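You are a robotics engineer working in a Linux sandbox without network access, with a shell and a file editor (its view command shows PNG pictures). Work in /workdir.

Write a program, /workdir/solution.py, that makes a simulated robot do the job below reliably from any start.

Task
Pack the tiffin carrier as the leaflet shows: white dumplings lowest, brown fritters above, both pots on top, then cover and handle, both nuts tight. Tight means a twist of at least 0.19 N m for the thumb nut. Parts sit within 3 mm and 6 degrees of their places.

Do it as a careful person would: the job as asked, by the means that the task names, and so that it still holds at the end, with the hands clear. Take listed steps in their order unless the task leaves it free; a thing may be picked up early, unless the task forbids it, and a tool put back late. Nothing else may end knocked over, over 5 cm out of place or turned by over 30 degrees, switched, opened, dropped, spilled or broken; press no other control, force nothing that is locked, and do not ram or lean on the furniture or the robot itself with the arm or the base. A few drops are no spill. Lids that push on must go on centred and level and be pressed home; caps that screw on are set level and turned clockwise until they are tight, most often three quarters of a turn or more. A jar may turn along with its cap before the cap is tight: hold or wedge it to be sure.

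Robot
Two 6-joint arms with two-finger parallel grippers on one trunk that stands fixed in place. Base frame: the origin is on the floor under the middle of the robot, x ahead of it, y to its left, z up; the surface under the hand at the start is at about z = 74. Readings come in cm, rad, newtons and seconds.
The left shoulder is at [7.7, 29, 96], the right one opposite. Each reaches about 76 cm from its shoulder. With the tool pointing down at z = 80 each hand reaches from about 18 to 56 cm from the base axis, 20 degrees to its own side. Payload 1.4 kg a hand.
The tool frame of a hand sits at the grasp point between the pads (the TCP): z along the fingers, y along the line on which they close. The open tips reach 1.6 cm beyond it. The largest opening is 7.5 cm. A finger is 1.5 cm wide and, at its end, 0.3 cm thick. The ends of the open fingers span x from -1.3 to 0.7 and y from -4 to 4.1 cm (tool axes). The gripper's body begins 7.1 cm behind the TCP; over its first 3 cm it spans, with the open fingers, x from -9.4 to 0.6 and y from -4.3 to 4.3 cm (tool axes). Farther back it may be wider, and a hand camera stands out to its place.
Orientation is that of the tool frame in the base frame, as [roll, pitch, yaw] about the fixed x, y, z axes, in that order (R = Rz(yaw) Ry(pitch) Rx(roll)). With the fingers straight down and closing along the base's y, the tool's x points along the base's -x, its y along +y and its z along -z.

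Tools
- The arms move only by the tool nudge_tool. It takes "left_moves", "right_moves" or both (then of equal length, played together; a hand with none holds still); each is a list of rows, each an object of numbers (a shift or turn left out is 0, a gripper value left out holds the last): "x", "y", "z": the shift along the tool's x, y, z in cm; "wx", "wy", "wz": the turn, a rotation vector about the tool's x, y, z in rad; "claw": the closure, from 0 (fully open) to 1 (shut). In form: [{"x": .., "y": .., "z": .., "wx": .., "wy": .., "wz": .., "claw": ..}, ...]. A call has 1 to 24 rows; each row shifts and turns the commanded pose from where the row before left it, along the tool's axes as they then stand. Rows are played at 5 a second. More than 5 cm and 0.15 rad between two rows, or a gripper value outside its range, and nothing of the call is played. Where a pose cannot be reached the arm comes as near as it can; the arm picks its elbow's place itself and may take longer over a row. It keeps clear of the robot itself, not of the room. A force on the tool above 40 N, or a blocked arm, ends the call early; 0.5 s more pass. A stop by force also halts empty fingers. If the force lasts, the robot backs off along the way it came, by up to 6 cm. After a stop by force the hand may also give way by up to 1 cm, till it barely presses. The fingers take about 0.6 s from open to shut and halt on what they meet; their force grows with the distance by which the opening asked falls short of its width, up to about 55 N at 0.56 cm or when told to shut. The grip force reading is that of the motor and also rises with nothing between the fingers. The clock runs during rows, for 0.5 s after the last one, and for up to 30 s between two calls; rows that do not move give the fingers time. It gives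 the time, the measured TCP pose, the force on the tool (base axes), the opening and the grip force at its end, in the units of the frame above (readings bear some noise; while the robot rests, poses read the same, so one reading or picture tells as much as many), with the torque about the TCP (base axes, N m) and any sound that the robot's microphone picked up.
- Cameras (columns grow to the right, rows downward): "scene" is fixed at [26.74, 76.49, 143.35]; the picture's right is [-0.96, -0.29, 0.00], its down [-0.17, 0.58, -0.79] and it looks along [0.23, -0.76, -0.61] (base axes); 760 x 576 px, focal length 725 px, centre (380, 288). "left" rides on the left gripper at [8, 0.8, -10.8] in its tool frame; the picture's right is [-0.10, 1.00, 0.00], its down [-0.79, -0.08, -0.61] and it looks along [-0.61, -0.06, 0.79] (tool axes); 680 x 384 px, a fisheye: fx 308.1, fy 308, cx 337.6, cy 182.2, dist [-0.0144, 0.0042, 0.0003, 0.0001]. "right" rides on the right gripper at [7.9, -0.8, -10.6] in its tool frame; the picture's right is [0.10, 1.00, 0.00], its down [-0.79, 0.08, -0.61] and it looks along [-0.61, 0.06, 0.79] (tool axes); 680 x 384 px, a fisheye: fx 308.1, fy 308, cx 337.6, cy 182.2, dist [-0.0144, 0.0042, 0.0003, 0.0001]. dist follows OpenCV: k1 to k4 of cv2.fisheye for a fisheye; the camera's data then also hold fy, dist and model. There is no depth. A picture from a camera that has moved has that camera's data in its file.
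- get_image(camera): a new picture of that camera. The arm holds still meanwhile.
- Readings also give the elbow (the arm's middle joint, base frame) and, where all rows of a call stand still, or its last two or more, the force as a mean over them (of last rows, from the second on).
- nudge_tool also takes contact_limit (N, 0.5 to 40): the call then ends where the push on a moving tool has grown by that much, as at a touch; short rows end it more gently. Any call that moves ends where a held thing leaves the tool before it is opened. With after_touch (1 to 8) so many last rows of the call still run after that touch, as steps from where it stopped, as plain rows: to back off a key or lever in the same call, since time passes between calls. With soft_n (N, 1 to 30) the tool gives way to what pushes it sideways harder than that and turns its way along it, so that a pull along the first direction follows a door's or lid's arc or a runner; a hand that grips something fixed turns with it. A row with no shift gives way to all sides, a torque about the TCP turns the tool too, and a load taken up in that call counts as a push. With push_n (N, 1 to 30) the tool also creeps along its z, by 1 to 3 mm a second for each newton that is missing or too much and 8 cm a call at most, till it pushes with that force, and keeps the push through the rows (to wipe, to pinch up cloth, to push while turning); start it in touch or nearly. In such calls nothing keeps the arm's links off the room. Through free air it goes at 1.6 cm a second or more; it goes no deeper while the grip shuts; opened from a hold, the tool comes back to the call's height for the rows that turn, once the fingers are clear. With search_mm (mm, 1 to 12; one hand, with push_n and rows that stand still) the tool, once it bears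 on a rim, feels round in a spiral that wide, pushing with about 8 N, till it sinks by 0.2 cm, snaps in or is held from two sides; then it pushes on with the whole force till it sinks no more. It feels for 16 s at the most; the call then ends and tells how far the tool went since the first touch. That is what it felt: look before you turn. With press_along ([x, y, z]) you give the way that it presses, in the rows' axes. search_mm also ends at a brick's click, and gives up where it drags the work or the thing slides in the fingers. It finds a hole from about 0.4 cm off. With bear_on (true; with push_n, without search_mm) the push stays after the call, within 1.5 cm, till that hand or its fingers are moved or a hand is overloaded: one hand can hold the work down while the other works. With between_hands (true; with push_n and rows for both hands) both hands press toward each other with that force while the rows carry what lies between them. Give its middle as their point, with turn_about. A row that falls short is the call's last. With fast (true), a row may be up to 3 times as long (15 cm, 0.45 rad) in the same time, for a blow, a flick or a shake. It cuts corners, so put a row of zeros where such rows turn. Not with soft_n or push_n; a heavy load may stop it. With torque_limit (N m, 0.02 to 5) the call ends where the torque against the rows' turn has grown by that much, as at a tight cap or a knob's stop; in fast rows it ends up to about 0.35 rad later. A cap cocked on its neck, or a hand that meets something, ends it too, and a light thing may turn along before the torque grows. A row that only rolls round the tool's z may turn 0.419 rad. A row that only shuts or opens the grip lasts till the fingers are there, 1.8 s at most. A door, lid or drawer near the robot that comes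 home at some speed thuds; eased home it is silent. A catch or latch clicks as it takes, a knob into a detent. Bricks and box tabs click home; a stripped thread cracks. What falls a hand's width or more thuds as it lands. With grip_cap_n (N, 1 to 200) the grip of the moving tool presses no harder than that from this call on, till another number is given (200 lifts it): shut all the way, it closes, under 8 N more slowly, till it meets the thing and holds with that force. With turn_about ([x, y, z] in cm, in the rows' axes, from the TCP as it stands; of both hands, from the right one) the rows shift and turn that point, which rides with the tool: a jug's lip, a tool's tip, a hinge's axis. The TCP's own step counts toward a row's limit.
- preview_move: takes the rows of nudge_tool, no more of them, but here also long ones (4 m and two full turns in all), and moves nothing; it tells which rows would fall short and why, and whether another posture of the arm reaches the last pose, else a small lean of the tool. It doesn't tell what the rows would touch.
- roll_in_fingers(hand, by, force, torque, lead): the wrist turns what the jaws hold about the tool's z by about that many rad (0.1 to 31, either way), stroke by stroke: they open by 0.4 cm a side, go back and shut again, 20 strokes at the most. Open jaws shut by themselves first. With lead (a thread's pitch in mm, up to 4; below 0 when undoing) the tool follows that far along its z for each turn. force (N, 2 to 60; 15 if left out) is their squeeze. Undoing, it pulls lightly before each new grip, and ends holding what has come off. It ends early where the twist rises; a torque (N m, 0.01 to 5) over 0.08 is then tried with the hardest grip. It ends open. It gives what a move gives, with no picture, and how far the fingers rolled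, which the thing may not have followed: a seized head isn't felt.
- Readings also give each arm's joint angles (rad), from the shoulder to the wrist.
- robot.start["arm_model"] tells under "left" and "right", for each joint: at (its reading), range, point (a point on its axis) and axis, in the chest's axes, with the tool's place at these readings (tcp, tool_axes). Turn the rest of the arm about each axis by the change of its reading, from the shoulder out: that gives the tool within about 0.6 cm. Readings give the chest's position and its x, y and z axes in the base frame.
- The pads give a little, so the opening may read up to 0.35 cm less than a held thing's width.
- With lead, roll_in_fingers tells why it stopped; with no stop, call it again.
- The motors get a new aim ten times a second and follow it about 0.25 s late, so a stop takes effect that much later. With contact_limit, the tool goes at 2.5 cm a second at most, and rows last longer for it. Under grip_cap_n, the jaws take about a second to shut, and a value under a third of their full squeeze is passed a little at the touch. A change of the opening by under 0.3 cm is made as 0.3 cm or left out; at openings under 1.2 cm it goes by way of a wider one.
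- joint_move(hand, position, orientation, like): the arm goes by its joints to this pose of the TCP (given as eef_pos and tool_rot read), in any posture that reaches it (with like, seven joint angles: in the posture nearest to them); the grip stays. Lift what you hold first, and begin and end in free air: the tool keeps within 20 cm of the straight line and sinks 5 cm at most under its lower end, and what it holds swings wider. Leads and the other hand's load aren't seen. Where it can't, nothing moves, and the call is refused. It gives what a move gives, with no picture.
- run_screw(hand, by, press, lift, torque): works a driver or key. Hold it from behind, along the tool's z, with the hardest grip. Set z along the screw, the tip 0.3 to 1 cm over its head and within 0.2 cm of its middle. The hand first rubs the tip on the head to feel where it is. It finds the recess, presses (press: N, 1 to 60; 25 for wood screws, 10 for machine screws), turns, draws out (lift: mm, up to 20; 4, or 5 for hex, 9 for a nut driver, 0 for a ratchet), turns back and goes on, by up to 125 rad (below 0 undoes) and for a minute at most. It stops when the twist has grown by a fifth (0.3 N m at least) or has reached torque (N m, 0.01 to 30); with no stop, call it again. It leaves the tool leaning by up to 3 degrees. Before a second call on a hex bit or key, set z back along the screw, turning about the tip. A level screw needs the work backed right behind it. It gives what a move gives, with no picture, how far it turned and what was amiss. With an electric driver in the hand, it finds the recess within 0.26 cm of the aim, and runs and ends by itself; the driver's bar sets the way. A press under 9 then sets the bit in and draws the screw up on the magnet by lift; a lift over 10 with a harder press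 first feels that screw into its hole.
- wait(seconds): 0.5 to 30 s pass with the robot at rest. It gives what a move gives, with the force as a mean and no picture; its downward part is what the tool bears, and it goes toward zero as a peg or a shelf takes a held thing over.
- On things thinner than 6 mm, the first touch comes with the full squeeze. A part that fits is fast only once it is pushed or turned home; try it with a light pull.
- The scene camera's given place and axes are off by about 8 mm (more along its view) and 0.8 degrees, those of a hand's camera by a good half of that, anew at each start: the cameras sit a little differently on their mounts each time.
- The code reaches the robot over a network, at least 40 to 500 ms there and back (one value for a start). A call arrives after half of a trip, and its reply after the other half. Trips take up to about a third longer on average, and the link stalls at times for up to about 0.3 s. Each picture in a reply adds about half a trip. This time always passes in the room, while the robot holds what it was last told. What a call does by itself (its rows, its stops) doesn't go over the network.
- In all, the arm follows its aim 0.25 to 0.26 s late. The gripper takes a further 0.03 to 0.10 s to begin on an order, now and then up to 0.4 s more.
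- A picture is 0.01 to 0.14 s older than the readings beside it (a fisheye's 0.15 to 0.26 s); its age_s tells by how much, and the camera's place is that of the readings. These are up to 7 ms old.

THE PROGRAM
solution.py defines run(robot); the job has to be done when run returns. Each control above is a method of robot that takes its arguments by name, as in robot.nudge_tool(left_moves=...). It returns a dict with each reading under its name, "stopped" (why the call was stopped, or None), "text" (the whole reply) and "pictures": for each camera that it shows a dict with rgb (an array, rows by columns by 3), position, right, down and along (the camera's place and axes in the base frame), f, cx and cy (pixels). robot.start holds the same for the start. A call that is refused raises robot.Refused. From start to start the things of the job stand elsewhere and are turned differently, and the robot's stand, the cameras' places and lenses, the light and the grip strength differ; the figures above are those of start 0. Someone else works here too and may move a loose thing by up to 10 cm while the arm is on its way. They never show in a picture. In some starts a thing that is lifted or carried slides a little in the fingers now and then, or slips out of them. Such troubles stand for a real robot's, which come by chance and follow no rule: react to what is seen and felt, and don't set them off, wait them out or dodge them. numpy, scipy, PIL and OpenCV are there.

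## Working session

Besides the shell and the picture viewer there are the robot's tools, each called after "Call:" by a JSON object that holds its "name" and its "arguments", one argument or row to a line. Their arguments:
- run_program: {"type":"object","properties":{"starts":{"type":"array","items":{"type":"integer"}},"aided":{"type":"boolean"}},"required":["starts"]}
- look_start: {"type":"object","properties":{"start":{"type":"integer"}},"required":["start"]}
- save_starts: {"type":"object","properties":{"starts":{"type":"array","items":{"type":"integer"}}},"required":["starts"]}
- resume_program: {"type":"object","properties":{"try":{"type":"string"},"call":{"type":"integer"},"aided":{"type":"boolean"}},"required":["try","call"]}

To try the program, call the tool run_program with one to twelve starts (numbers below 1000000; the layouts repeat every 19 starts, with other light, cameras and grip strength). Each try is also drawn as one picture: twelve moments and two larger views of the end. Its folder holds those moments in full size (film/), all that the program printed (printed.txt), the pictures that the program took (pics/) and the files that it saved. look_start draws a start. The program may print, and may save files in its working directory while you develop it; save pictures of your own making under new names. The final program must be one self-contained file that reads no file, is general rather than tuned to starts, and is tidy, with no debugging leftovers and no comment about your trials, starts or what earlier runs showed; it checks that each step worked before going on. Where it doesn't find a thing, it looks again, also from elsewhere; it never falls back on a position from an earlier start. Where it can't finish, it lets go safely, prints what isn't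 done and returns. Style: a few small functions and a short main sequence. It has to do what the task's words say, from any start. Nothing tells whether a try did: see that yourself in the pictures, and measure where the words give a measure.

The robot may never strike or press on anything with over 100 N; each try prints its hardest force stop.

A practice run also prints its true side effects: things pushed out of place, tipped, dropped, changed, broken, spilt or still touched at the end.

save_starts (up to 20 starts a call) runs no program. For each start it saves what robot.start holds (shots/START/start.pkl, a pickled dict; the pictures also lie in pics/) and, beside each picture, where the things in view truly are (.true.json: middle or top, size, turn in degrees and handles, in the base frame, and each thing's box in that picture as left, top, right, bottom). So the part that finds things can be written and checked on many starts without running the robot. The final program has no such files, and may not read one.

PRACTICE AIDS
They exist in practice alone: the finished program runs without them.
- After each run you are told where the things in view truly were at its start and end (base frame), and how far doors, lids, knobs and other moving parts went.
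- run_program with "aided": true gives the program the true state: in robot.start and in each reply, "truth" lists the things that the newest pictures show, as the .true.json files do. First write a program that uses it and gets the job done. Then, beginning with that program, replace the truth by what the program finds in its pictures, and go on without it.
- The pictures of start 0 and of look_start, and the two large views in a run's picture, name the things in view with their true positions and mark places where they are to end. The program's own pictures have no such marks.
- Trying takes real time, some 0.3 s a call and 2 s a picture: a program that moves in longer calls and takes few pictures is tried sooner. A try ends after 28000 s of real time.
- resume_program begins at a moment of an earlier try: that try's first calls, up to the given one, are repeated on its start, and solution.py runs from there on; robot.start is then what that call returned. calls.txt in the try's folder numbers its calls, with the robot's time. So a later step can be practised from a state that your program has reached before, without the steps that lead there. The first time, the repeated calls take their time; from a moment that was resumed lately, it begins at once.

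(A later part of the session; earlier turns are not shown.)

```bash
cd /workdir && cat src/e_plan.py src/f_find.py
```

```text
# ---------------------------------------------------------------- the things and how to hold them

TABLE, TRAY, BOARD = 74.0, 74.8, 75.2   # heights of their tops
CELL = 0.25
GRID = np.float32(np.dstack(np.meshgrid(np.arange(16, 86, CELL), np.arange(-72, 52, CELL), indexing="ij")))
TIPS, LUG = 17.1, 15.83                 # heights over the carrier's foot: the rods' tips, the handle's lugs
TURNS = np.array([pose(R=yawed(a)) for a in range(0, 360, 5)])
LEANS = range(12, 53, 4)
CORNER = np.array([0.6, 0, 1.6])        # the lowest corner of a leaning finger, in the tool frame


def round_grip(low, lean):
    """A grip across an upright cylinder, with the fingers down to a height."""
    return pose([max(lean - 30, 0) / 100, 0, low], aim(0, lean)) @ pose(-CORNER)


def round_grips(low):
    return TURNS[:, None] @ np.array([round_grip(low, lean) for lean in LEANS])


def nut_grips():
    """Grips across the nut's disc, from all round it."""
    return TURNS[:, None] @ np.array([pose(1.03 * UP, aim(0, lean)) @ pose([-0.2, 0, -1]) for lean in range(-176, 181, 4)])


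def wall_grips():
    return TURNS[:, None] @ np.array([pose([6.88, 0, 2.5], aim(side, lean)) @ pose(-CORNER)
                                      for side in (-90, 90) for lean in range(24, 57, 4)])


def bar_grips():
    def grip(heading, lean, side):
        z = aim(heading, lean)[:, 2]
        y = side * unit(np.cross(z, [1, 0, 0]))
        return pose([0, 0, 4.77], np.c_[np.cross(y, z), y, z]) @ pose([0.6, 0, -0.3])
    return np.array([[grip(a, lean, side) for side in (-1, 1) for lean in LEANS] for a in range(0, 360, 5)])


class Kind:
    """What all things of one sort have in common."""

    def __init__(self, name, count, outline, size, leans=(), mass=0, grips=None, width=0, force=200, under=None, spot=None):
        self.name, self.count, self.outline = name, count, outline
        self.radius, self.height = size
        self.leans = leans          # how far it may be found tilted
        self.mass, self.grips, self.width, self.force = mass, grips, width, force
        self.under, self.lugged = under, under is not None      # the height of its lugs' underside
        self.spot = spot            # seen from above: height, and bounds of log(red/green) and log(green/blue)
        eyes = [[0, 1, 99.0]] + [60 * toward(a) + [0, 0, 5] for a in (0, 90, 180, 270)]
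        cloud = np.concatenate([outline(np.array(eye))[:, :3] for eye in eyes])
        self.cloud = cloud[np.unique((cloud / 0.35).round(), axis=0, return_index=True)[1]]


CARRIER = Kind("carrier", 1, carrier_outline, (7, 0.6), under=0)
FOUR = Kind("four-well tier", 2, tier_outline, (7, 4.55), (10,), 0.2, wall_grips(), 0.2, under=3.33)
TWO = Kind("two-well tier", 1, tier_outline, (7, 4.55), (10,), 0.2, wall_grips(), 0.2, under=3.33)
COVER = Kind("cover", 1, cover_outline, (7, 0.6), (10,), 0.1, round_grips(1.35), 2.1, under=0)
HANDLE = Kind("handle", 1, handle_outline, (3, 5.5), (), 0.08, bar_grips(), 1.45, under=0)
DUMPLING = Kind("dumpling", 4, ball_outline, (1.75, 3.3), (), 0.02, round_grips(0.8), 3.4, 3,
                spot=(1.3, (-0.02, 0.03), (0.08, 0.14)))
FRITTER = Kind("fritter", 4, ball_outline, (1.75, 3.3), (), 0.02, round_grips(0.8), 3.4, 3,
               spot=(1.3, (0.36, 0.38), (0.6, 0.75)))
POT = Kind("pot", 2, pot_outline, (2.4, 3.6), (28, 90), 0.05, round_grips(2.4), 4.85, 30,
           spot=(3.2, (0.5, -0.15), (1.5, 0.2)))
NUT = Kind("nut", 2, nut_outline, (1.3, 1.6), (45, 90, 180), 0.02, nut_grips(), 2.55,
           spot=(0.7, (0.04, 0.42), (0.36, 1.8)))


WELLS = {FOUR: np.array([(x, y, 0.55) for x in (-2.47, 2.47) for y in (-2.47, 2.47)]),
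         TWO: np.array([(-3.35, 0, 0.55), (3.35, 0, 0.55)])}


class Thing:
    """A thing of the job. It lies loose, or it rides on a holder: an arm or the carrier."""

    def __init__(self, kind, T):
        self.kind = kind
        self.put(T)

    def put(self, T, holder=None):
        self.holder, self.local = holder, inv(holder.T) @ T if holder else T

    @property
    def T(self):
        return self.holder.T @ self.local if self.holder else self.local

    @property
    def middle(self):
        return apply(self.T, self.kind.height / 2 * UP)

    @property
    def cloud(self):
        return apply(self.T, self.kind.cloud)


class Scene:
    """The two arms and the things of the job."""

    def __init__(self, robot):
        self.arms = self.left, self.right = Arm(robot, "left"), Arm(robot, "right")
        self.things, self.carrier, self.leaflet = [], None, np.zeros((0, 3))
        self.floor = np.full(GRID.shape[:2], BOARD)

    def other(self, arm):
        return self.left if arm is self.right else self.right

    def on(self, holder, *kinds):
        return [t for t in self.things if t.holder is holder and (t.kind in kinds or not kinds)]

    def held(self, arm):
        return next(iter(self.on(arm)), None)

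    def stack(self):
        """The carrier and the parts on its rods, from below."""
        return [self.carrier] + sorted(self.on(self.carrier, FOUR, TWO, COVER, HANDLE), key=lambda t: t.T[2, 3])

    def missing(self, kind):
        return kind.count - sum(t.kind is kind for t in self.things)

    def obstacles(self, but=None):
        return np.concatenate([self.leaflet] + [t.cloud for t in self.things if t is not but])

    def ground(self, points):
        cells = np.clip((points[..., :2] - GRID[0, 0]) / CELL + 0.5, 0, np.array(self.floor.shape) - 1).astype(int)
        return self.floor[cells[..., 0], cells[..., 1]]


# ---------------------------------------------------------------- choosing grips

HAND = np.array([(x, y, z) for x in np.linspace(-9.4, 0.6, 5) for y in (-4.5, 0, 4.5) for z in range(-22, -6, 3)]
                + [(x * (2.8 - z), y, z) for x in (0, -0.65) for y in (-2, 2) for z in (-4, -1.5, 1.5)] + [(8.5, 0, -11.5)])


def strain(arm, T):
    """The cost of tool poses: it grows toward the arm's limits and is infinite beyond them."""
    chain = arm.chain
    T = inv(chain.level) @ T
    z = T[..., :3, 2]
    wrist = (T @ [-4.4, 0, -16.5, 1])[..., :3] - chain.base - chain.errors[6:9]
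    out = unit(wrist * [1, 1, 0])
    side = np.cross(UP, out)
    ahead = unit(np.cross(z, side))
    down = np.cross(side, ahead)
    fourth = wrist - 7.37 * down - 2.0 * out - 4.1 * UP
    span = norm(fourth)
    forearm = np.arctan2(fourth[..., 2], (fourth * out).sum(-1)) - np.arccos(np.clip((span - 62 / span) / 50.4, 0, 1))
    pitch = np.degrees(forearm - np.arctan2(down[..., 2], (down * out).sum(-1))) - 13.7
    roll = np.degrees(np.arccos(np.clip(-(T[..., :3, 0] * ahead).sum(-1), -1, 1)))
    yaw = np.degrees(np.arcsin(np.clip((z * side).sum(-1), -1, 1)))
    loads = np.array([np.maximum(span - 42, 0) / 8.7, np.maximum(30 - span, 0) / 12, pitch / 82, yaw / 68, roll / 110]) ** 4
    return np.where(loads.max(0) < 1, loads.sum(0), np.inf)


def hand_room(arm, T, points, opening=None):
    """The least distance of points from the hand at T; without an opening the fingers don't count."""
    local = np.float32((points - T[..., None, :3, 3]) @ T[..., :3, :3])
    x, y, z = local[..., 0], abs(local[..., 1]), local[..., 2]
    lens = apply(arm.chain.camera @ step(arm.chain.errors[9:]), [0, 0, -1])
    room = np.minimum(reduce(np.maximum, [x - 0.6, -9.4 - x, y - 4.5, z + 7.1, -22 - z]), norm(local - lens) - 1.9)
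    if opening is not None:
        thick = np.interp(z, [-7.1, -3.4, -0.9, 1.6], [2.4, 1.75, 0.7, 0.3])
        room = np.minimum(room, reduce(np.maximum, [z - 1.6, -7.1 - z, x - 0.6, 0.84 * (0.646 * z - 1.81 - x),
                                                    opening / 2 - y, y - opening / 2 - thick]))
    return room.min(-1, initial=9)


def clearance(scene, T, opening):
    """How far the hand at T stays above the table, the boards and the tray."""
    fingers = [(x, opening / 2 + y, z) for y in (-0.6, 0.4) for z in (1.6, 0.3, -1.2) for x in (0.6, 0.646 * z - 1.81)]
    camera = ring(1.75, 1.9, (8.6, -11.5), 12)[:, [0, 2, 1]]
    half = np.r_[fingers, camera, [(-9.4, 4.5, -7.1), (0.6, 4.5, -7.1)]]
    points = np.r_[half, half * [1, -1, 1]] @ np.swapaxes(T[..., :3, :3], -1, -2) + T[..., None, :3, 3]
    return (points[..., 2] - scene.ground(points)).min(-1)


def reach_costs(scene, arm, hands, opening, rises=(0, 4)):
    """The cost of poses for a hand that comes and leaves from above; it may stay a little high of them."""
    cost = sum(strain(arm, pose(UP * rise) @ hands) for rise in rises) / len(rises)
    within = np.isfinite(cost)
    lack = np.maximum(0.2 - clearance(scene, hands[within], opening), 0)
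    cost[within] += np.where(lack < 0.55, 2 * lack, np.inf)
    return cost


def hand_costs(scene, arm, part, T, grips, opening, rises=(0, 4)):
    """The cost of grips on a part at T, with the other things round it."""
    hands, obstacles = T @ grips, scene.obstacles(part)
    cost = reach_costs(scene, arm, hands, opening, rises) + 1 + grips[..., 2, 2]
    near, own = obstacles[norm(obstacles - T[:3, 3]) < 27], apply(T, part.kind.cloud)
    within = np.argwhere(np.isfinite(cost))
    for k in range(0, len(within), 40):
        k = tuple(within[k:k + 40].T)
        room = np.min([hand_room(arm, pose(UP * rise) @ hands[k], near, opening) for rise in rises]
                      + [hand_room(arm, hands[k], own)], 0)
        cost[k] += np.where(room > 0.05, 0.25 / np.maximum(room, 0.05), np.inf)
    if part.kind in WELLS:
        cost[abs(grips[..., 1, 3]) < 2.8] = np.inf      # not at the lugs
    return cost


def gape(kind):
    """How far the fingers open to take a thing."""
    return min(kind.width + (2.4 if kind.lugged else 1.6), 7.5)


def alike(kind, cost):
    """For each grip, the least cost among the grips that are the same on this thing."""
    if not kind.lugged:
        return np.broadcast_to(cost.min(0), cost.shape)
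    twin = np.roll(cost, 36, 0)
    return np.minimum(cost, np.roll(twin, len(LEANS), 1) if kind is HANDLE else twin)


def best(cost):
    return np.unravel_index(cost.argmin(), cost.shape)


def meeting(scene, kind, give, take):
    """The left hand's grip, the right hand's, and where in the air a tier goes from one to the other."""
    grips = kind.grips.reshape(-1, 4, 4)
    give, take = give.ravel(), take.ravel()
    lefts, rights = (np.argsort(cost)[:min(120, np.isfinite(cost).sum())] for cost in (give, take))
    if not len(lefts) or not len(rights):
        return None
    away = {(x, y, 83): norm(scene.carrier.T[:2, 3] - (x, y)) for x in (28, 32, 36, 40) for y in (-16, -8, 0, 8, 16)}
    places = np.array([pose(spot) @ turn for spot in away if away[spot] > 22 for turn in TURNS[::2]])
    hands = [places @ grips[k, None] for k in (lefts, rights)]
    left, right = (np.float32(strain(arm, T) + np.where((T @ [0, 0, -20, 1])[..., 1] * side > 8, 0, np.inf))
                   for arm, T, side in zip(scene.arms, hands, (1, -1)))
    least = np.array([(one + right).min(1) for one in left]) + give[lefts, None] + take[rights]
    for i, j in zip(*np.unravel_index(least.argsort(None)[:np.isfinite(least).sum()], least.shape)):
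        G, H = grips[lefts[i]], grips[rights[j]]
        if norm(G[:3, 3] - H[:3, 3]) > 9 and hand_room(scene.left, G, apply(H, HAND), 2) > 3.5:
            return least[i, j], G, H, places[(left[i] + right[j]).argmin()]


def free_spots(scene, part):
    """Flat and free places on the boards and the tray, those first that both arms reach well."""
    kind, floor = part.kind, scene.floor
    square = np.ones([int(2 * (7 if kind.lugged else 3.5) / CELL)] * 2)
    flat = ((cv2.erode(floor, square) == cv2.dilate(floor, square)) & (floor > TABLE))[::6, ::6]
    spots = np.dstack([GRID, floor])[::6, ::6][flat]
    spots = spots[cKDTree(scene.obstacles(part)[:, :2]).query(spots[:, :2])[0] > (10.5 if kind.lugged else 6.5)]
    chosen = []
    for spot in sorted(spots, key=lambda p: max(abs(norm((p - arm.chain.base)[:2]) - 42) for arm in scene.arms)):
        if all(norm(spot - other) > 5 for other in chosen):
            chosen.append(spot)
    return chosen[:6]


# ---------------------------------------------------------------- finding the things

def from_above(views, z, feature, glare=1.0):
    """A feature of the pictures, mapped onto a level. Near and steep views count most."""
    points = np.dstack([GRID, np.full(GRID.shape[:2], z, np.float32)])
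    total, weights = 0, 1e-4
    for view in [view for view in views if view.T[2, 2] < -0.4]:
        pixel, sight = view.pixel(points).astype(np.float32), (view.T[:3, 3] - points).astype(np.float32)
        rgb, shown = cv2.remap(view.rgb, pixel, None, cv2.INTER_LINEAR), cv2.remap(view.mask, pixel, None, cv2.INTER_NEAREST)
        weight = shown * (30 * sight[..., 2] / (sight ** 2).sum(-1)) ** 4 * np.where(rgb[..., 1] > 245, glare, 1)
        total, weights = total + weight[..., None] * feature(np.log(rgb / view.chain.white + 0.03)), weights + weight
    return np.float32(total / weights[..., None])


def grain(logs):
    """How clear an edge is at each place, as a vector at twice the angle of its normal."""
    dx, dy = (cv2.Sobel(logs, -1, *order) for order in ((0, 1), (1, 0)))
    xx, yy, xy = (cv2.GaussianBlur(p.sum(-1), (0, 0), 0.8) for p in (dx * dx, dy * dy, dx * dy))
    return np.dstack([xx - yy, 2 * xy]) / (xx + yy + 0.3)[..., None]


def by_edges(views, kind, level):
    """How well a thing's level edges match at each place, and at which yaw."""
    z = 0.45 if kind is HANDLE else kind.height
    o = kind.outline(np.array([0, 1, 99.0]))
    o = o[(abs(o[:, 2] - z) < 0.3) & (abs(o[:, 5]) < 0.1) & (norm(o[:, :2]) > 3)]
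    field, scores = from_above(views, level + z, grain), []
    yaws = np.arange(0, 180, 6 if kind is HANDLE else 30)
    for yaw in yaws:
        cells = tuple((o[:, :3] @ yawed(yaw)[:2].T / CELL + 40.5).astype(int).T)
        angle, kernel = 2 * np.radians(bearing(o[:, 3:6].T) + yaw + 90), np.zeros((81, 81, 2), np.float32)
        np.add.at(kernel, cells, np.c_[np.cos(angle), np.sin(angle)] / len(o))
        scores.append(sum(cv2.filter2D(field[..., k], -1, cv2.GaussianBlur(kernel[..., k], (0, 0), 1)) for k in (0, 1)))
    return np.max(scores, 0), yaws[np.argmax(scores, 0)]


def coloured(views, z, low, high, glare=0.03):
    """How much of each place has a colour within bounds of log(red/green) and log(green/blue)."""
    def likeness(logs):
        colour = -np.diff(logs)
        return np.clip(0.5 + np.minimum(colour - low, high - colour).min(-1, keepdims=True) / 0.06, 0, 1)
    return from_above(views, z, likeness, glare)[..., 0]


def by_colour(views, kind, level):
    """How much each place looks like a spot of a thing's colour and size."""
    z, low, high = kind.spot
    away = norm(np.dstack(np.mgrid[-16:17, -16:17])) * CELL / kind.radius
    spot, rim = away < 0.9, (away > 1.2) & (away < 1.6)
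    likeness = coloured(views, level + z, low, high, 1 if kind is DUMPLING else 0.03)
    score = cv2.filter2D(likeness, -1, spot / spot.sum() - rim / rim.sum())
    return score, 0 * score


def floor_map(views):
    """The height of the table, its two boards and the tray at each place."""
    floor, table = np.full(GRID.shape[:2], TABLE), coloured(views, TRAY, (-0.3, -0.02), (-0.1, 0.2))
    offsets, yaws = np.dstack(np.mgrid[-90:91, -90:91]) * CELL, np.arange(-18, 19, 1.5)

    def inside(points, yaw, half):
        return np.clip((half - abs(points @ yawed(yaw)[:2, :2])).min(-1) / CELL + 0.5, 0, 1)

    for count, top, half, colour in ((2, BOARD, (15, 14.3), [(0.1, -0.03), (0.34, 0.2)]),
                                     (1, TRAY, (6.5, 13), [(-0.5, 0.25), (-0.12, 0.9)])):
        field = coloured(views, top, *colour) - table
        score = np.array([cv2.filter2D(field, -1, inside(offsets, yaw, half)) for yaw in yaws])
        for _ in range(count):
            k, *cell = best(-score)
            points = GRID - GRID[tuple(cell)]
            floor[inside(points, yaws[k], half) > 0.5] = BOARD
            floor[inside(points, yaws[k], np.array(half) - 0.7) > 0.5] = top
            score[:, norm(points) < 35] = -np.inf
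    return floor


def nearest(views, point, count=5):
    """The views that show a point best."""
    def worth(view):
        sight = view.T[:3, 3] - point
        around = view.pixel(point + ring(1.5, 0, n=8)[:, :3])
        return sample(view.mask, around[None]).mean() * np.sqrt(max(unit(sight)[2], 0)) / norm(sight)
    views = sorted(views, key=worth, reverse=True)[:count]
    return [view for view in views if worth(view) >= 0.55 * worth(views[0])]


def support(shape, T, views):
    """How clear the edges along an outline are."""
    offset, strength, _ = map(np.concatenate, zip(*(trace(shape, T, view, 2) for view in views)))
    return ((abs(offset) < 1) * np.minimum(strength / 8, 1)).sum() / max(len(offset), 20)


def size_up(kind, guess, views):
    """The pose of a thing that lies near a guess in any attitude, and the share of its outline that fits."""
    middle = pose(kind.height / 2 * UP)
    centre = (guess @ middle)[:3, 3]
    views, stiff = nearest(views, centre), kind.outline is ball_outline
    spread = [0.7, 0.7, 0.7] + [0.1 if stiff else 3 if kind.lugged else 12] * 2 + [5 if kind.lugged else 0.1]
    T, share = search(kind.outline, guess, views, spread, tries=5)
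    for lean in kind.leans:
        for heading in range(0, 360, 45 if lean < 180 else 120) if share < 0.8 or kind is NUT else ():
            start = pose(centre, rot(np.radians(lean) * toward(heading)) @ guess[:3, :3]) @ inv(middle)
            T, share = max((T, share), search(kind.outline, start, views, spread, tries=2), key=lambda f: f[1])
    if kind.radius == 7:
        def ends(eye):
            o = kind.outline(eye)
            return o[norm(o[:, :2]) > 7.3]
        turned = max((T @ pose(R=yawed(a)) for a in range(0, 180, 3)), key=lambda T: support(ends, T, views))
        T, share = max((T, share), fit(kind.outline, turned, views, spread), key=lambda f: f[1])
    return T, share


def wells_outline(kind, eye):
    return past(np.concatenate([ring(2.15 if kind is FOUR else 2.75, 1, well[:2], 20) for well in WELLS[kind]]),
                eye, 6.9, 0, 4.55)


def sightings(views, kind, count, level=BOARD, about=None):
    """Things that the views show at the likeliest places for a kind, each with its merit."""
    score, yaw = (by_colour if kind.spot else by_edges)(views, kind, level)
    if about is not None:
        score[norm(GRID - about) > 7.5] = 0
    for _ in range(count):
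        cell = best(-score)
        if score[cell] < 0.2:
            break
        T, share = size_up(kind, pose([*GRID[cell], level], yawed(yaw[cell])), views)
        print('   seen',kind.name,GRID[cell],round(score[cell],2),T[:3,3],round(tilt(T)),round(share,2))  #D
        if share > (0.5 if kind in WELLS else 0.58):
            kinds = [kind] if kind not in WELLS else WELLS
            sort = max(kinds, key=lambda k: k not in WELLS or support(lambda eye: wells_outline(k, eye), T,
                                                                       nearest(views, T[:3, 3])))
            yield share + score[cell] * (1 if kind.spot else 0.5), Thing(sort, T)
        score[norm(GRID - GRID[cell]) < 1.4 * kind.radius] = 0


def take_stock(scene, views):
    """Finds all things that are not yet packed, on the table or on top of the stack."""
    scene.things = [t for t in scene.things if t.holder or t is scene.carrier]
    top, seen = scene.stack()[-1], []
    for kinds in (FOUR, TWO), (COVER,), (HANDLE,), (DUMPLING,), (FRITTER,), (POT,), (NUT,):
        wanted = sum(scene.missing(kind) for kind in kinds)
        if wanted:
            seen += sightings(views, kinds[0], wanted + 2)
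        if wanted and not kinds[0].lugged and top is not scene.carrier:
            seen += sightings(views, kinds[0], kinds[0].count, top.T[2, 3] + 0.55, top.T[:2, 3])
    for _, new in sorted(seen, key=lambda found: -found[0]):
        rivals = [t for t in scene.things if t.kind.lugged == new.kind.lugged]
        if scene.missing(new.kind) and all(norm(t.middle - new.middle) > 1.4 * min(t.kind.radius, new.kind.radius)
                                           for t in rivals):
            scene.things.append(new)


def find_carrier(scene, views):
    """Finds the carrier by the topmost part on it."""
    carrier, top = scene.carrier, scene.stack()[-1]
    seen = [f for f in sightings(views, top.kind, 4, top.T[2, 3]) if abs(f[1].T[2, 3] - top.T[2, 3]) < 0.8]
    if not seen:
        raise Trouble("the carrier was not found")
    T = min((f[1].T for f in seen), key=lambda T: norm(T[:3, 3] - top.T[:3, 3]))
    turn = wrap(bearing(T[:3, 0]) - bearing(carrier.T[:3, 0]), 180)
    carrier.put(pose([*T[:2, 3], TABLE], yawed(turn) @ carrier.T[:3, :3]))
```

```bash
cd /workdir && cat src/g_act.py src/h_pack.py
```

```text
# ---------------------------------------------------------------- getting about

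def travel(scene, arm, T):
    """Takes the hand, and what it holds, to T by a way that keeps clear."""
    load, other = scene.held(arm), scene.other(arm)
    if not scene.held(other) and (other.T[1, 3] - T[1, 3]) * np.sign(other.chain.base[1]) < 18 \
            and norm(other.T[:3, 3] - parking(other)[:3, 3]) > 5:
        park(scene, other)
    obstacles = np.r_[scene.obstacles(load), apply(other.T, HAND)]
    tree = cKDTree(obstacles)
    corners = np.array([[0, 0, 0], [0, 0, -18], [9, 0, -10], [0, 10, 3], [0, -10, 3], [-10, 0, 3]])

    def room(hand):
        near = obstacles[tree.query_ball_point(apply(hand, [0, 0, -8]), 20)]
        cloud = apply(hand @ load.local, load.kind.cloud[::2]) if load else hand[None, :3, 3]
        return min(hand_room(arm, hand, near, arm.width), clearance(scene, hand, arm.width),
                   tree.query(cloud, distance_upper_bound=6)[0].min(), cloud[:, 2].min() - TABLE)

    def apart(A, B):
        return norm(apply(A, corners) - apply(B, corners)).max()

    def spare(angles, worst):
        """The least room beyond what is needed; near the ends less is needed."""
        least = 9
        for a, b in zip([arm.q] + angles, angles):
            for q in np.linspace(a, b, 3 + int(apart(arm.chain.hand(a), arm.chain.hand(b)) / 1.2))[1:]:
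                hand = arm.chain.hand(q + arm.chain.sag(q))
                least = min(least, room(hand) - min([4] + [r - 0.4 + 0.25 * apart(hand, end) for end, r in ends]))
                if least < worst:
                    return least
        return least

    def lifted(hand, rise, back):
        return moved(hand, rise * UP - back * toward(arm.heading(hand[:3, 3])))

    ends, goal, way = [(end, room(end)) for end in (arm.T, T)], arm.motors(T), (-99, [])
    for rise, back in ((0, 0), (4, 0), (4, 5), (8, 0), (8, 6), (13, 4), (13, 12), (4, 14), (18, 8), (18, 16), (24, 14)):
        first, last = lifted(arm.T, rise, back), lifted(T, rise, back)
        for stops in ([first], [last], [first, last], [first, lifted(T, rise / 3, back / 3)],
                      [lifted(arm.T, rise / 3, back / 3), last]) if rise else ([],):
            angles = [arm.chain.motors(stop) for stop in stops] + [goal] if way[0] < 0 else [None]
            if all(q is not None for q in angles):
                way = max(way, (spare(angles, way[0]), stops), key=lambda w: w[0])
    if way[0] < 0: print('   travel spare',round(way[0],1),len(way[1]),arm.side,arm.T[:3,3],T[:3,3])  #D
    for stop in way[1] + [T]:
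        arm.go(stop, 3 if load or way[0] < 0 else 4.5)
    arm.anchor()


def parking(arm):
    return arm.at([24, 1.45 * arm.chain.base[1], 100], 15)


def park(scene, arm):
    travel(scene, arm, parking(arm))


def lower(arm, T, within=0.1):
    """Comes down onto T from straight above."""
    arm.line(moved(T, 1.2 * UP))
    arm.settle(moved(T, 1.2 * UP), 0.15, 2, 0.4)
    arm.line(moved(T, 0.45 * UP), lag=arm.lag)
    arm.settle(moved(T, 0.35 * UP), within, 4, 0.2)
    arm.line(T, lag=arm.lag)
    arm.settle(T, 0.2, 2, 0.1)


def round_about(p, degrees):
    return pose(p, yawed(degrees)) @ pose(-p)


def wiggle(arm, T, about, radius, lag):
    """Circles round T in a widening and closing spiral, and turns a little about a point."""
    arm.line(*[moved(round_about(about, 5 * radius * np.sin(4 * np.pi * s)) @ T, radius * np.sin(np.pi * s) * toward(1000 * s))
               for s in np.linspace(0, 1, 23)[1:]], lag=lag)


# ---------------------------------------------------------------- looking

# Where a hand stands to look about: x, y toward its own side, z, lean, turn toward its own side, roll.
OVERVIEW = [(27, 8, 100, 0, 0, 0), (27, 32, 100, 0, 0, 0), (42, 32, 100, 12, 0, 0), (50, 44, 101, 22, 0, 0),
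            (54, 26, 101, 28, 0, 0), (42, 8, 100, 15, 0, 0)]
LEAFLET_VIEWS = [(50, 10, 98, 30, -10, 0), (52, 0, 98, 45, 0, 0), (55, 5, 98, 60, 25, 0), (50, 5, 98, 40, -30, 0),
                 (50, 10, 99, 30, 0, 90), (55, 0, 99, 55, 0, 60), (55, 0, 99, 55, 0, -60), (50, 10, 99, 30, 0, -90)]


def tour(scene, stations, aside=0):
    """Pictures from both hands at some stations, or a little aside of them."""
    views = []
    for arm, side in ((scene.right, -1), (scene.left, 1)):
        park(scene, scene.other(arm))
        arm.open(7.5)
        for k, (x, y, z, lean, turn, roll) in enumerate(stations):
            T = arm.at([x, side * y - 5 + aside, z], lean, side * turn + 2 * aside, roll)
            arm.go(T) if k else travel(scene, arm, T)
            views.append(arm.look())
    return views


def survey(scene, aside):
    """Calibrates both hands' cameras on the leaflet, and finds everything."""
    for arm in scene.arms:
        arm.chain.errors, arm.chain.level = np.zeros(15), np.eye(4)
    scene.things, views = [], tour(scene, OVERVIEW + LEAFLET_VIEWS, aside)
    marks = Landmarks()
    marks.learn(views)
    marks.adjust(views, [50, 30, 20, 10, 5, 3, 2, 1, 1, 0.7, 0.7, 0.7])
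    for arm in scene.arms:
        arm.chain.white = marks.paper(arm.chain)
    merit, carrier = max(sightings(views, CARRIER, 5, TABLE), key=lambda found: found[0], default=(0, None))
    if merit < 0.85:
        raise Trouble("the carrier was not found")
    level = pose([*carrier.T[:2, 3], TABLE], yawed(wrap(bearing(carrier.T[:3, 0]) + 90, 180) - 90))
    T = carrier.T @ pose(R=yawed(180 * (level[:3, 0] @ carrier.T[:3, 0] < 0)))
    for arm in scene.arms:
        arm.chain.level = level @ inv(T)
    for view in views:
        view.update()
    carrier.put(level)
    points = apply(scene.left.chain.level, marks.points)
    scene.leaflet = points[cKDTree(points).query(points, 5)[0][:, -1] < 2][::3]
    scene.carrier, scene.things, scene.floor = carrier, [carrier], floor_map(views)
    take_stock(scene, views)


def gaze(scene, part, unlike=None):
    """A close picture of a thing from the handiest place, or from one unlike another view's."""
    point, obstacles, options = part.middle, scene.obstacles(part), []
    far = obstacles[norm(obstacles - point) > 6] - point
    for arm in scene.arms:
        for heading in arm.heading(point) + np.arange(-60, 61, 15):
            for rise in (35, 45, 55, 65):
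                sight, R = aim(heading, 90 - rise)[:, 2], aim(heading, 68 - rise)
                hand = pose(point - (19 + part.kind.radius) * sight - R @ arm.chain.camera[:3, 3], R)
                cost = strain(arm, hand) + abs(rise - 55) / 40 + norm(arm.T[:3, 3] - hand[:3, 3]) / 100
                cost += 3 * ((far @ sight < 0) & (norm(np.cross(far, sight)) < 2.5)).any()
                cost += 2 * (unlike is not None and sight @ unit(point - unlike.T[:3, 3]) > 0.85)
                options.append((cost + 9 * (hand_room(arm, hand, obstacles, 7.5) < 2.5), arm, hand))
    cost, arm, hand = min(options, key=lambda option: option[0])
    if cost > 9:
        raise Trouble(f"the {part.kind.name} cannot be looked at")
    travel(scene, arm, hand)
    arm.open(7.5)
    return arm.look()


def examine(scene, part):
    """Finds from close by how a loose thing lies."""
    first = gaze(scene, part)
    guess = pose(part.middle - part.kind.height / 2 * UP, yawed(bearing(part.T[:3, 0])))
    T, share = size_up(part.kind, guess, [first, gaze(scene, part, first)])
    print('   examine',part.kind.name,T[:3,3],round(tilt(T)),round(bearing(T[:3,2])),round(share,2))  #D
    if share < 0.5:
        raise Trouble(f"the {part.kind.name} is not where it was")
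    part.put(T)


def refit(thing, views, spread, least=0.45):
    T, share = search(thing.kind.outline, thing.T, views, spread)
    print('   refit',thing.kind.name,T[:3,3],'by',twist(inv(thing.T)@T)*[1,1,1,57,57,57],round(share,2))  #D
    if share < least:
        raise Trouble(f"the {thing.kind.name} is not where it was expected")
    thing.put(T, thing.holder)


def sight_rods(scene, views, spread, part=None):
    """Measures where the rods are, from those stretches of them that the camera sees."""
    carrier = scene.carrier
    parts = [(t.kind, (inv(carrier.T) @ t.T)[2, 3]) for t in scene.stack()[1:] + [part] * bool(part)]

    def outline(eye):
        o = rods_outline(eye)
        for kind, z in parts:
            o = o[abs(o[:, 2] - z - kind.under + 0.2) > 0.8]
            o = past(o, eye, 7.2, z, z + (4.6 if kind.under else 0.5))
        return o

    T, share = search(outline, carrier.T, views, [spread, spread, 0.01, 0.05, 0.05, 4 * spread], 0.85, 10)
    print('   rods by',twist(inv(carrier.T)@T)*[1,1,1,57,57,57],round(share,2),len(outline(apply(inv(T),views[0].T[:3,3]))))  #D
    if share > 0.4:
        carrier.put(T)
    return share > 0.4


def study_rods(scene, part=None):
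    """Measures the rods from in front of the carrier, and returns the picture."""
    arm, foot = scene.right, scene.carrier.T[:3, 3]
    ahead = toward(wrap(bearing(scene.carrier.T[:3, 1]), 180))
    travel(scene, arm, pose(foot + 19.5 * UP - 6 * ahead, aim(bearing(ahead), 36)))
    view = arm.look()
    if not sight_rods(scene, [view], 0.4, part):
        raise Trouble("the carrier is not where it was expected")
    return view


# ---------------------------------------------------------------- taking and leaving

def gripped(arm, kind):
    return max(kind.width - 0.7, 0.08) < arm.width < kind.width + 0.45


def check_hold(arm, part):
    """Finds how a part sits in the hand, and returns the picture."""
    kind, view = part.kind, arm.look()
    if not gripped(arm, kind):
        raise Trouble(f"the {kind.name} is not in the hand")
    spread = [0.3, 0.3, 0.3, 4, 4, 5] if kind.lugged else [0.15, 0.15, 0.15, 3, 3, 0.1]
    T, share = search(kind.outline, part.T, [view], spread, tries=6)
    for pivot in (10, -10, 20, -20, 30, -30, 40, -40):
        for slide in (0, 0.5):
            if share < 0.65:
                slid = arm.T @ step(np.array([0, 0, slide, 0, np.radians(pivot), 0])) @ part.local
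                T, share = max((T, share), search(kind.outline, slid, [view], spread, tries=2), key=lambda f: f[1])
    print('   hold',kind.name,arm.width,T[:3,3],round(tilt(T),1),'by',twist(inv(part.T)@T)*[1,1,1,57,57,57],round(share,2))  #D
    if share < 0.35:
        raise Trouble(f"the {kind.name} sits oddly in the hand")
    part.put(T, arm)
    return view


def above_ground(scene, hand, opening):
    return moved(hand, max(0.2 - clearance(scene, hand, opening), 0) * UP)


def pick(scene, arm, part, grip):
    """Takes a thing from where it lies or from the other hand; tells whether it lay as expected."""
    kind, giver, expected = part.kind, part.holder, part.T
    travel(scene, arm, moved(part.T @ grip @ pose([0, 0, -2]), 4 * UP))
    arm.open(gape(kind))
    view = arm.look()
    try:
        refit(part, [view], [0.5, 0.5, 0.5, 4, 4, 5] if giver else [0.3, 0.3, 0.15, 1.5, 1.5, 2], 0.4 if giver else 0.5)
    except Trouble:
        if giver:
            raise
        examine(scene, part)
        return False
    if not giver and norm((part.T @ grip - expected @ grip)[:3, 3]) > 1.2:
        return False
    lower(arm, above_ground(scene, part.T @ grip, gape(kind)))
    arm.shut(kind.force)
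    if not gripped(arm, kind):
        raise Trouble(f"the fingers missed the {kind.name}")
    T = part.T
    part.put(moved(T, -arm.T[:3, 1] * (arm.T[:3, 1] @ (T @ grip - arm.T)[:3, 3])), arm)
    arm.bear(kind.mass, part.local[:3, 3])
    if giver:
        giver.bear(0)
        giver.open(2.4)
        giver.line(moved(giver.T @ pose([0, 0, -3]), 3.5 * UP))
    else:
        arm.line(moved(arm.T, 4 * UP))
    check_hold(arm, part)
    return True


def let_go(part, holder=None):
    arm = part.holder
    part.put(part.T, holder)
    arm.bear(0)
    arm.open(max(part.kind.width + 0.8, 1.4))
    arm.line(moved(arm.T, 4.5 * UP))


def holding(scene, part, T, rises=(0, 4)):
    """The cheapest way to hold a part at T in its present grip: the cost, and the turn about its axis."""
    turns = TURNS[::36 if part.kind.lugged else 1]
    cost = hand_costs(scene, part.holder, part, T, turns @ inv(part.local), part.kind.width + 0.6, rises)
    return cost.min(), turns[cost.argmin()]


def set_down(scene, part, places):
    """Leaves a held part at the best of some places."""
    arm = part.holder
    cost, turn, T = min(((*holding(scene, part, T), T) for T in places), key=lambda o: o[0], default=(np.inf, 0, 0))
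    if np.isinf(cost):
        raise Trouble(f"there is no place to leave the {part.kind.name}")
    travel(scene, arm, moved(T @ turn @ inv(part.local), 3.5 * UP))
    check_hold(arm, part)
    lower(arm, above_ground(scene, moved(T @ turn @ inv(part.local), 0.05 * UP), part.kind.width + 0.8), 0.25)
    let_go(part)


def upright(scene, part):
    """Poses in which a part may be left standing."""
    return [pose(spot) @ turn for spot in free_spots(scene, part) for turn in TURNS[:36 if part.kind.lugged else 1:6]]


def shift(scene, part, gets, puts):
    """Leaves a thing standing where it can be taken better, or else a nut on its side, half way there."""
    kind, options = part.kind, []

    def costs(T):
        return {arm: reach_costs(scene, arm, T @ kind.grips, gape(kind)) for arm in scene.arms}

    def consider(T, then):
        here = costs(T)
        later = min((here[arm] + then[arm]).min() for arm in scene.arms)
        for arm in scene.arms:
            cost = gets[arm] + alike(kind, here[arm]) + later
            if np.isfinite(cost.min()):
                options.append((cost.min(), arm, T))

    places = upright(scene, part)
    for T in places:
        consider(T, puts)
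    for T in places[:3] if kind is NUT and not options else ():
        standing = {arm: alike(kind, cost) for arm, cost in costs(T).items()}
        for turn in TURNS[::6]:
            consider(T @ turn @ pose(1.29 * UP, rot([0, np.pi / 2, 0])) @ pose(-1.03 * UP), standing)
    for _, arm, T in sorted(options, key=lambda option: option[0]):
        cost = gets[arm] + alike(kind, hand_costs(scene, arm, part, T, kind.grips, gape(kind)))
        print('   shift',arm.side,round(_,1),round(cost.min(),1),best(cost),T[:3,3],round(tilt(T)))  #D
        if np.isfinite(cost.min()):
            if pick(scene, arm, part, kind.grips[best(cost)]):
                set_down(scene, part, [T])
            return
    raise Trouble(f"the {kind.name} is out of reach")


def bring(scene, kind, place_costs):
    """Gets a loose thing of a kind into a hand, in a grip that suits its place."""
    if not scene.on(None, kind):
        raise Trouble(f"a {kind.name} was not found")
    part = min(scene.on(None, kind), key=lambda t: norm(t.middle - scene.right.chain.base))
    puts = {arm: alike(kind, place_costs(arm, part)) for arm in scene.arms}
    for _ in range(5):
        if kind is NUT:
            examine(scene, part)
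        gets = {arm: hand_costs(scene, arm, part, part.T, kind.grips, gape(kind)) for arm in scene.arms}
        arm = min(scene.arms, key=lambda arm: (gets[arm] + puts[arm]).min())
        cost = gets[arm] + puts[arm]
        meet = meeting(scene, kind, gets[scene.left], puts[scene.right]) if kind in WELLS and cost.min() > 2.5 else None
        print('  bring',kind.name,part.T[:3,3],arm.side,round(cost.min(),1),best(cost),[np.round([gets[a].min(),puts[a].min()],1) for a in scene.arms],meet and round(meet[0],1))  #D
        if meet and meet[0] < cost.min():
            if pick(scene, scene.left, part, meet[1]):
                travel(scene, scene.left, meet[3] @ inv(part.local))
                check_hold(scene.left, part)
                pick(scene, scene.right, part, meet[2])
                park(scene, scene.left)
                return part
        elif np.isinf(cost.min()):
            shift(scene, part, gets, puts)
        elif pick(scene, arm, part, kind.grips[best(cost)]):
            return part
    raise Trouble(f"the {kind.name} could not be taken")


# ---------------------------------------------------------------- tiers, cover and handle

def thread(scene, part, seat):
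    """Slides a held part's lugs down the rods, till it sits at a height over the carrier's foot."""
    arm, carrier = part.holder, scene.carrier
    top = TIPS - part.kind.under

    def hand(height):
        options = [carrier.T @ pose(height * UP) @ turn @ inv(part.local) for turn in TURNS[::36]]
        return min(options, key=lambda T: abs(wrap(bearing(T[:3, 2]) - arm.heading(T[:3, 3]))))

    def height():
        print('   holes',(apply(inv(carrier.T) @ part.T, [[ROD, 0, 0], [-ROD, 0, 0]]) - [0,0,top]).round(2).tolist(),'lag',np.degrees(arm.lag).round(1))  #D
        return apply(inv(carrier.T) @ part.T, [[ROD, 0, 0], [-ROD, 0, 0]])[:, 2].max()

    def coax(below, lag=0):
        for radius in (0.15, 0.3, 0.45):
            if height() <= below:
                return True
            wiggle(arm, hand(max(height() - 0.4, seat)), carrier.T[:3, 3], radius, lag + arm.push(1))
        return height() <= below

    front = -carrier.T[:3, 1] * np.sign(carrier.T[0, 1])
    travel(scene, arm, moved(hand(top + 2.5), 10 * front))
    seen = sight_rods(scene, [check_hold(arm, part)], 0.15, part)
    arm.line(moved(hand(top + 1.8), 2 * front), hand(top + 1.2))
    for attempt in range(4):
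        arm.settle(hand(top + 0.8), 0.15, 3, 0.3)
        seen |= sight_rods(scene, [check_hold(arm, part)], 0.1 if attempt == 0 else 0.25, part)
        if not seen and part.kind is not HANDLE:
            raise Trouble("the carrier is not where it was expected")
        arm.line(hand(top + 0.4), lag=arm.lag)
        arm.settle(hand(top + 0.2), 0.06, 6, 0.1)
        lag = arm.lag
        height()  #D
        arm.line(hand(top - 0.4), lag=lag + arm.push(0.3), pace=0.2)
        if coax(top - 0.8, lag):
            break
        arm.line(hand(top + 1.6))
    else:
        raise Trouble(f"the {part.kind.name} does not go onto the rods")
    for goal in np.linspace(top - 1, seat, int((top - seat) / 3) + 2)[1:]:
        arm.line(hand(goal), lag=arm.push(1), pace=0.8)
        coax(goal + 0.6)
    let_go(part)


def seated(scene, kind, seat):
    """Looks whether a part of a kind sits on the rods at a height, and if so notes it as packed."""
    part = Thing(kind, scene.carrier.T @ pose(seat * UP))
    view = study_rods(scene, part)
    place = scene.carrier.T @ pose(seat * UP)
    T, share = search(kind.outline, place, [view], [0.1, 0.1, 0.3, 1.5, 1.5, 0.5], tries=5)
    print('   seated?',kind.name,twist(inv(place)@T)*[1,1,1,57,57,57],round(share,2))  #D
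    if share < 0.6 or abs(T[2, 3] - place[2, 3]) > 0.3 or tilt(T) > 3:
        return False
    loose = scene.on(None, kind)
    if not scene.missing(kind):
        scene.things.remove(min(loose[::-1], key=lambda t: norm(t.middle - part.middle) > 8))
    part.put(place, scene.carrier)
    scene.things.append(part)
    return True


def stack(scene, kind, seat):
    """Puts a tier, the cover or the handle onto the rods."""
    def place_costs(arm, part):
        way = TIPS - kind.under + 1 - seat
        cost = hand_costs(scene, arm, part, scene.carrier.T @ pose(seat * UP), kind.grips, kind.width + 1.2,
                          (0, way / 2, way))
        return np.where(kind.grips[..., 2, 2] < -0.7, cost, np.inf)     # steep enough for the camera to see its top

    if not seated(scene, kind, seat):
        thread(scene, bring(scene, kind, place_costs), seat)
        if not seated(scene, kind, seat):
            raise Trouble(f"the {kind.name} does not sit right")


# ---------------------------------------------------------------- dumplings, fritters and pots

DROPS = (0.05, 0.4, 0.8, 1.2)       # how high over its well a thing may be let go, where the fingers lack room


def in_well(part, T):
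    """Whether a thing sits in the well at T."""
    x, y, z = apply(inv(T), part.middle) - part.kind.height / 2 * UP
    print('   in well?',part.kind.name,np.round([x,y,z],2),round(tilt(part.T),1))  #D
    return np.hypot(x, y) < 0.3 and tilt(part.T) < 4.5 and z < 0.3 if part.kind is POT else np.hypot(x, y) < 0.6 and z < 0.4


def nest(scene, part, well):
    """Sets a held ball or pot into a well of the topmost tier, and looks where it ends."""
    arm, kind, top = part.holder, part.kind, scene.stack()[-1]
    tier = Thing(top.kind, top.T)
    cost, turn, drop = min(((*holding(scene, part, tier.T @ pose(well + drop * UP), (0, 3, 6)), drop) for drop in DROPS),
                           key=lambda option: option[0] + 1.5 * option[2])
    print('   nest',round(cost,1),drop)  #D
    if np.isinf(cost):
        raise Trouble(f"the {kind.name} cannot be set into its well in this grip")

    def hand(height):
        return pose(apply(tier.T, well + height * UP), top.T[:3, :3]) @ turn @ inv(part.local)

    travel(scene, arm, hand(6))
    refit(tier, [check_hold(arm, part)], [0.3, 0.3, 0.2, 0.7, 0.7, 2], 0.35)
    lower(arm, hand(drop))
    if kind is POT and part.T[2, 3] - apply(tier.T, well)[2] > drop + 0.25:
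        wiggle(arm, hand(drop), part.middle, 0.25, arm.push(0.5))
    let_go(part)
    arm.line(moved(arm.T, 3 * UP))
    arm.open(7.5)
    view = arm.look()
    part.put(tier.T @ pose(well))
    refit(tier, [view], [0.2, 0.2, 0.2, 0.7, 0.7, 1], 0.3)
    refit(part, [view], [0.3, 0.3, 0.1, 4, 4, 0.1], 0.4)
    part.put(top.T @ inv(tier.T) @ part.T)


def fill(scene, kind):
    """Fills the wells of the topmost tier, the far ones first."""
    tier = scene.stack()[-1]
    wells = sorted(WELLS[tier.kind], key=lambda well: -norm(apply(tier.T, well) - scene.right.chain.base))

    def empty_wells():
        for well in wells:
            T = tier.T @ pose(well)
            there = [t for t in scene.things if t.kind is kind and norm(t.T[:3, 3] - T[:3, 3]) < 1.5]
            if there and (there[0].holder or in_well(there[0], T)):
                there[0].put(T, scene.carrier)
            else:
                yield well

    def place_costs(arm, part):
        return np.min([1.5 * drop + hand_costs(scene, arm, part, tier.T @ pose(empty[0] + drop * UP), kind.grips,
                                               kind.width + 0.6, (0, 3, 6)) for drop in DROPS], 0)

    for _ in range(len(wells) + 3):
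        empty = list(empty_wells())
        if not empty:
            return
        nest(scene, bring(scene, kind, place_costs), empty[0])
    raise Trouble(f"a {kind.name} does not stay in its well")
```

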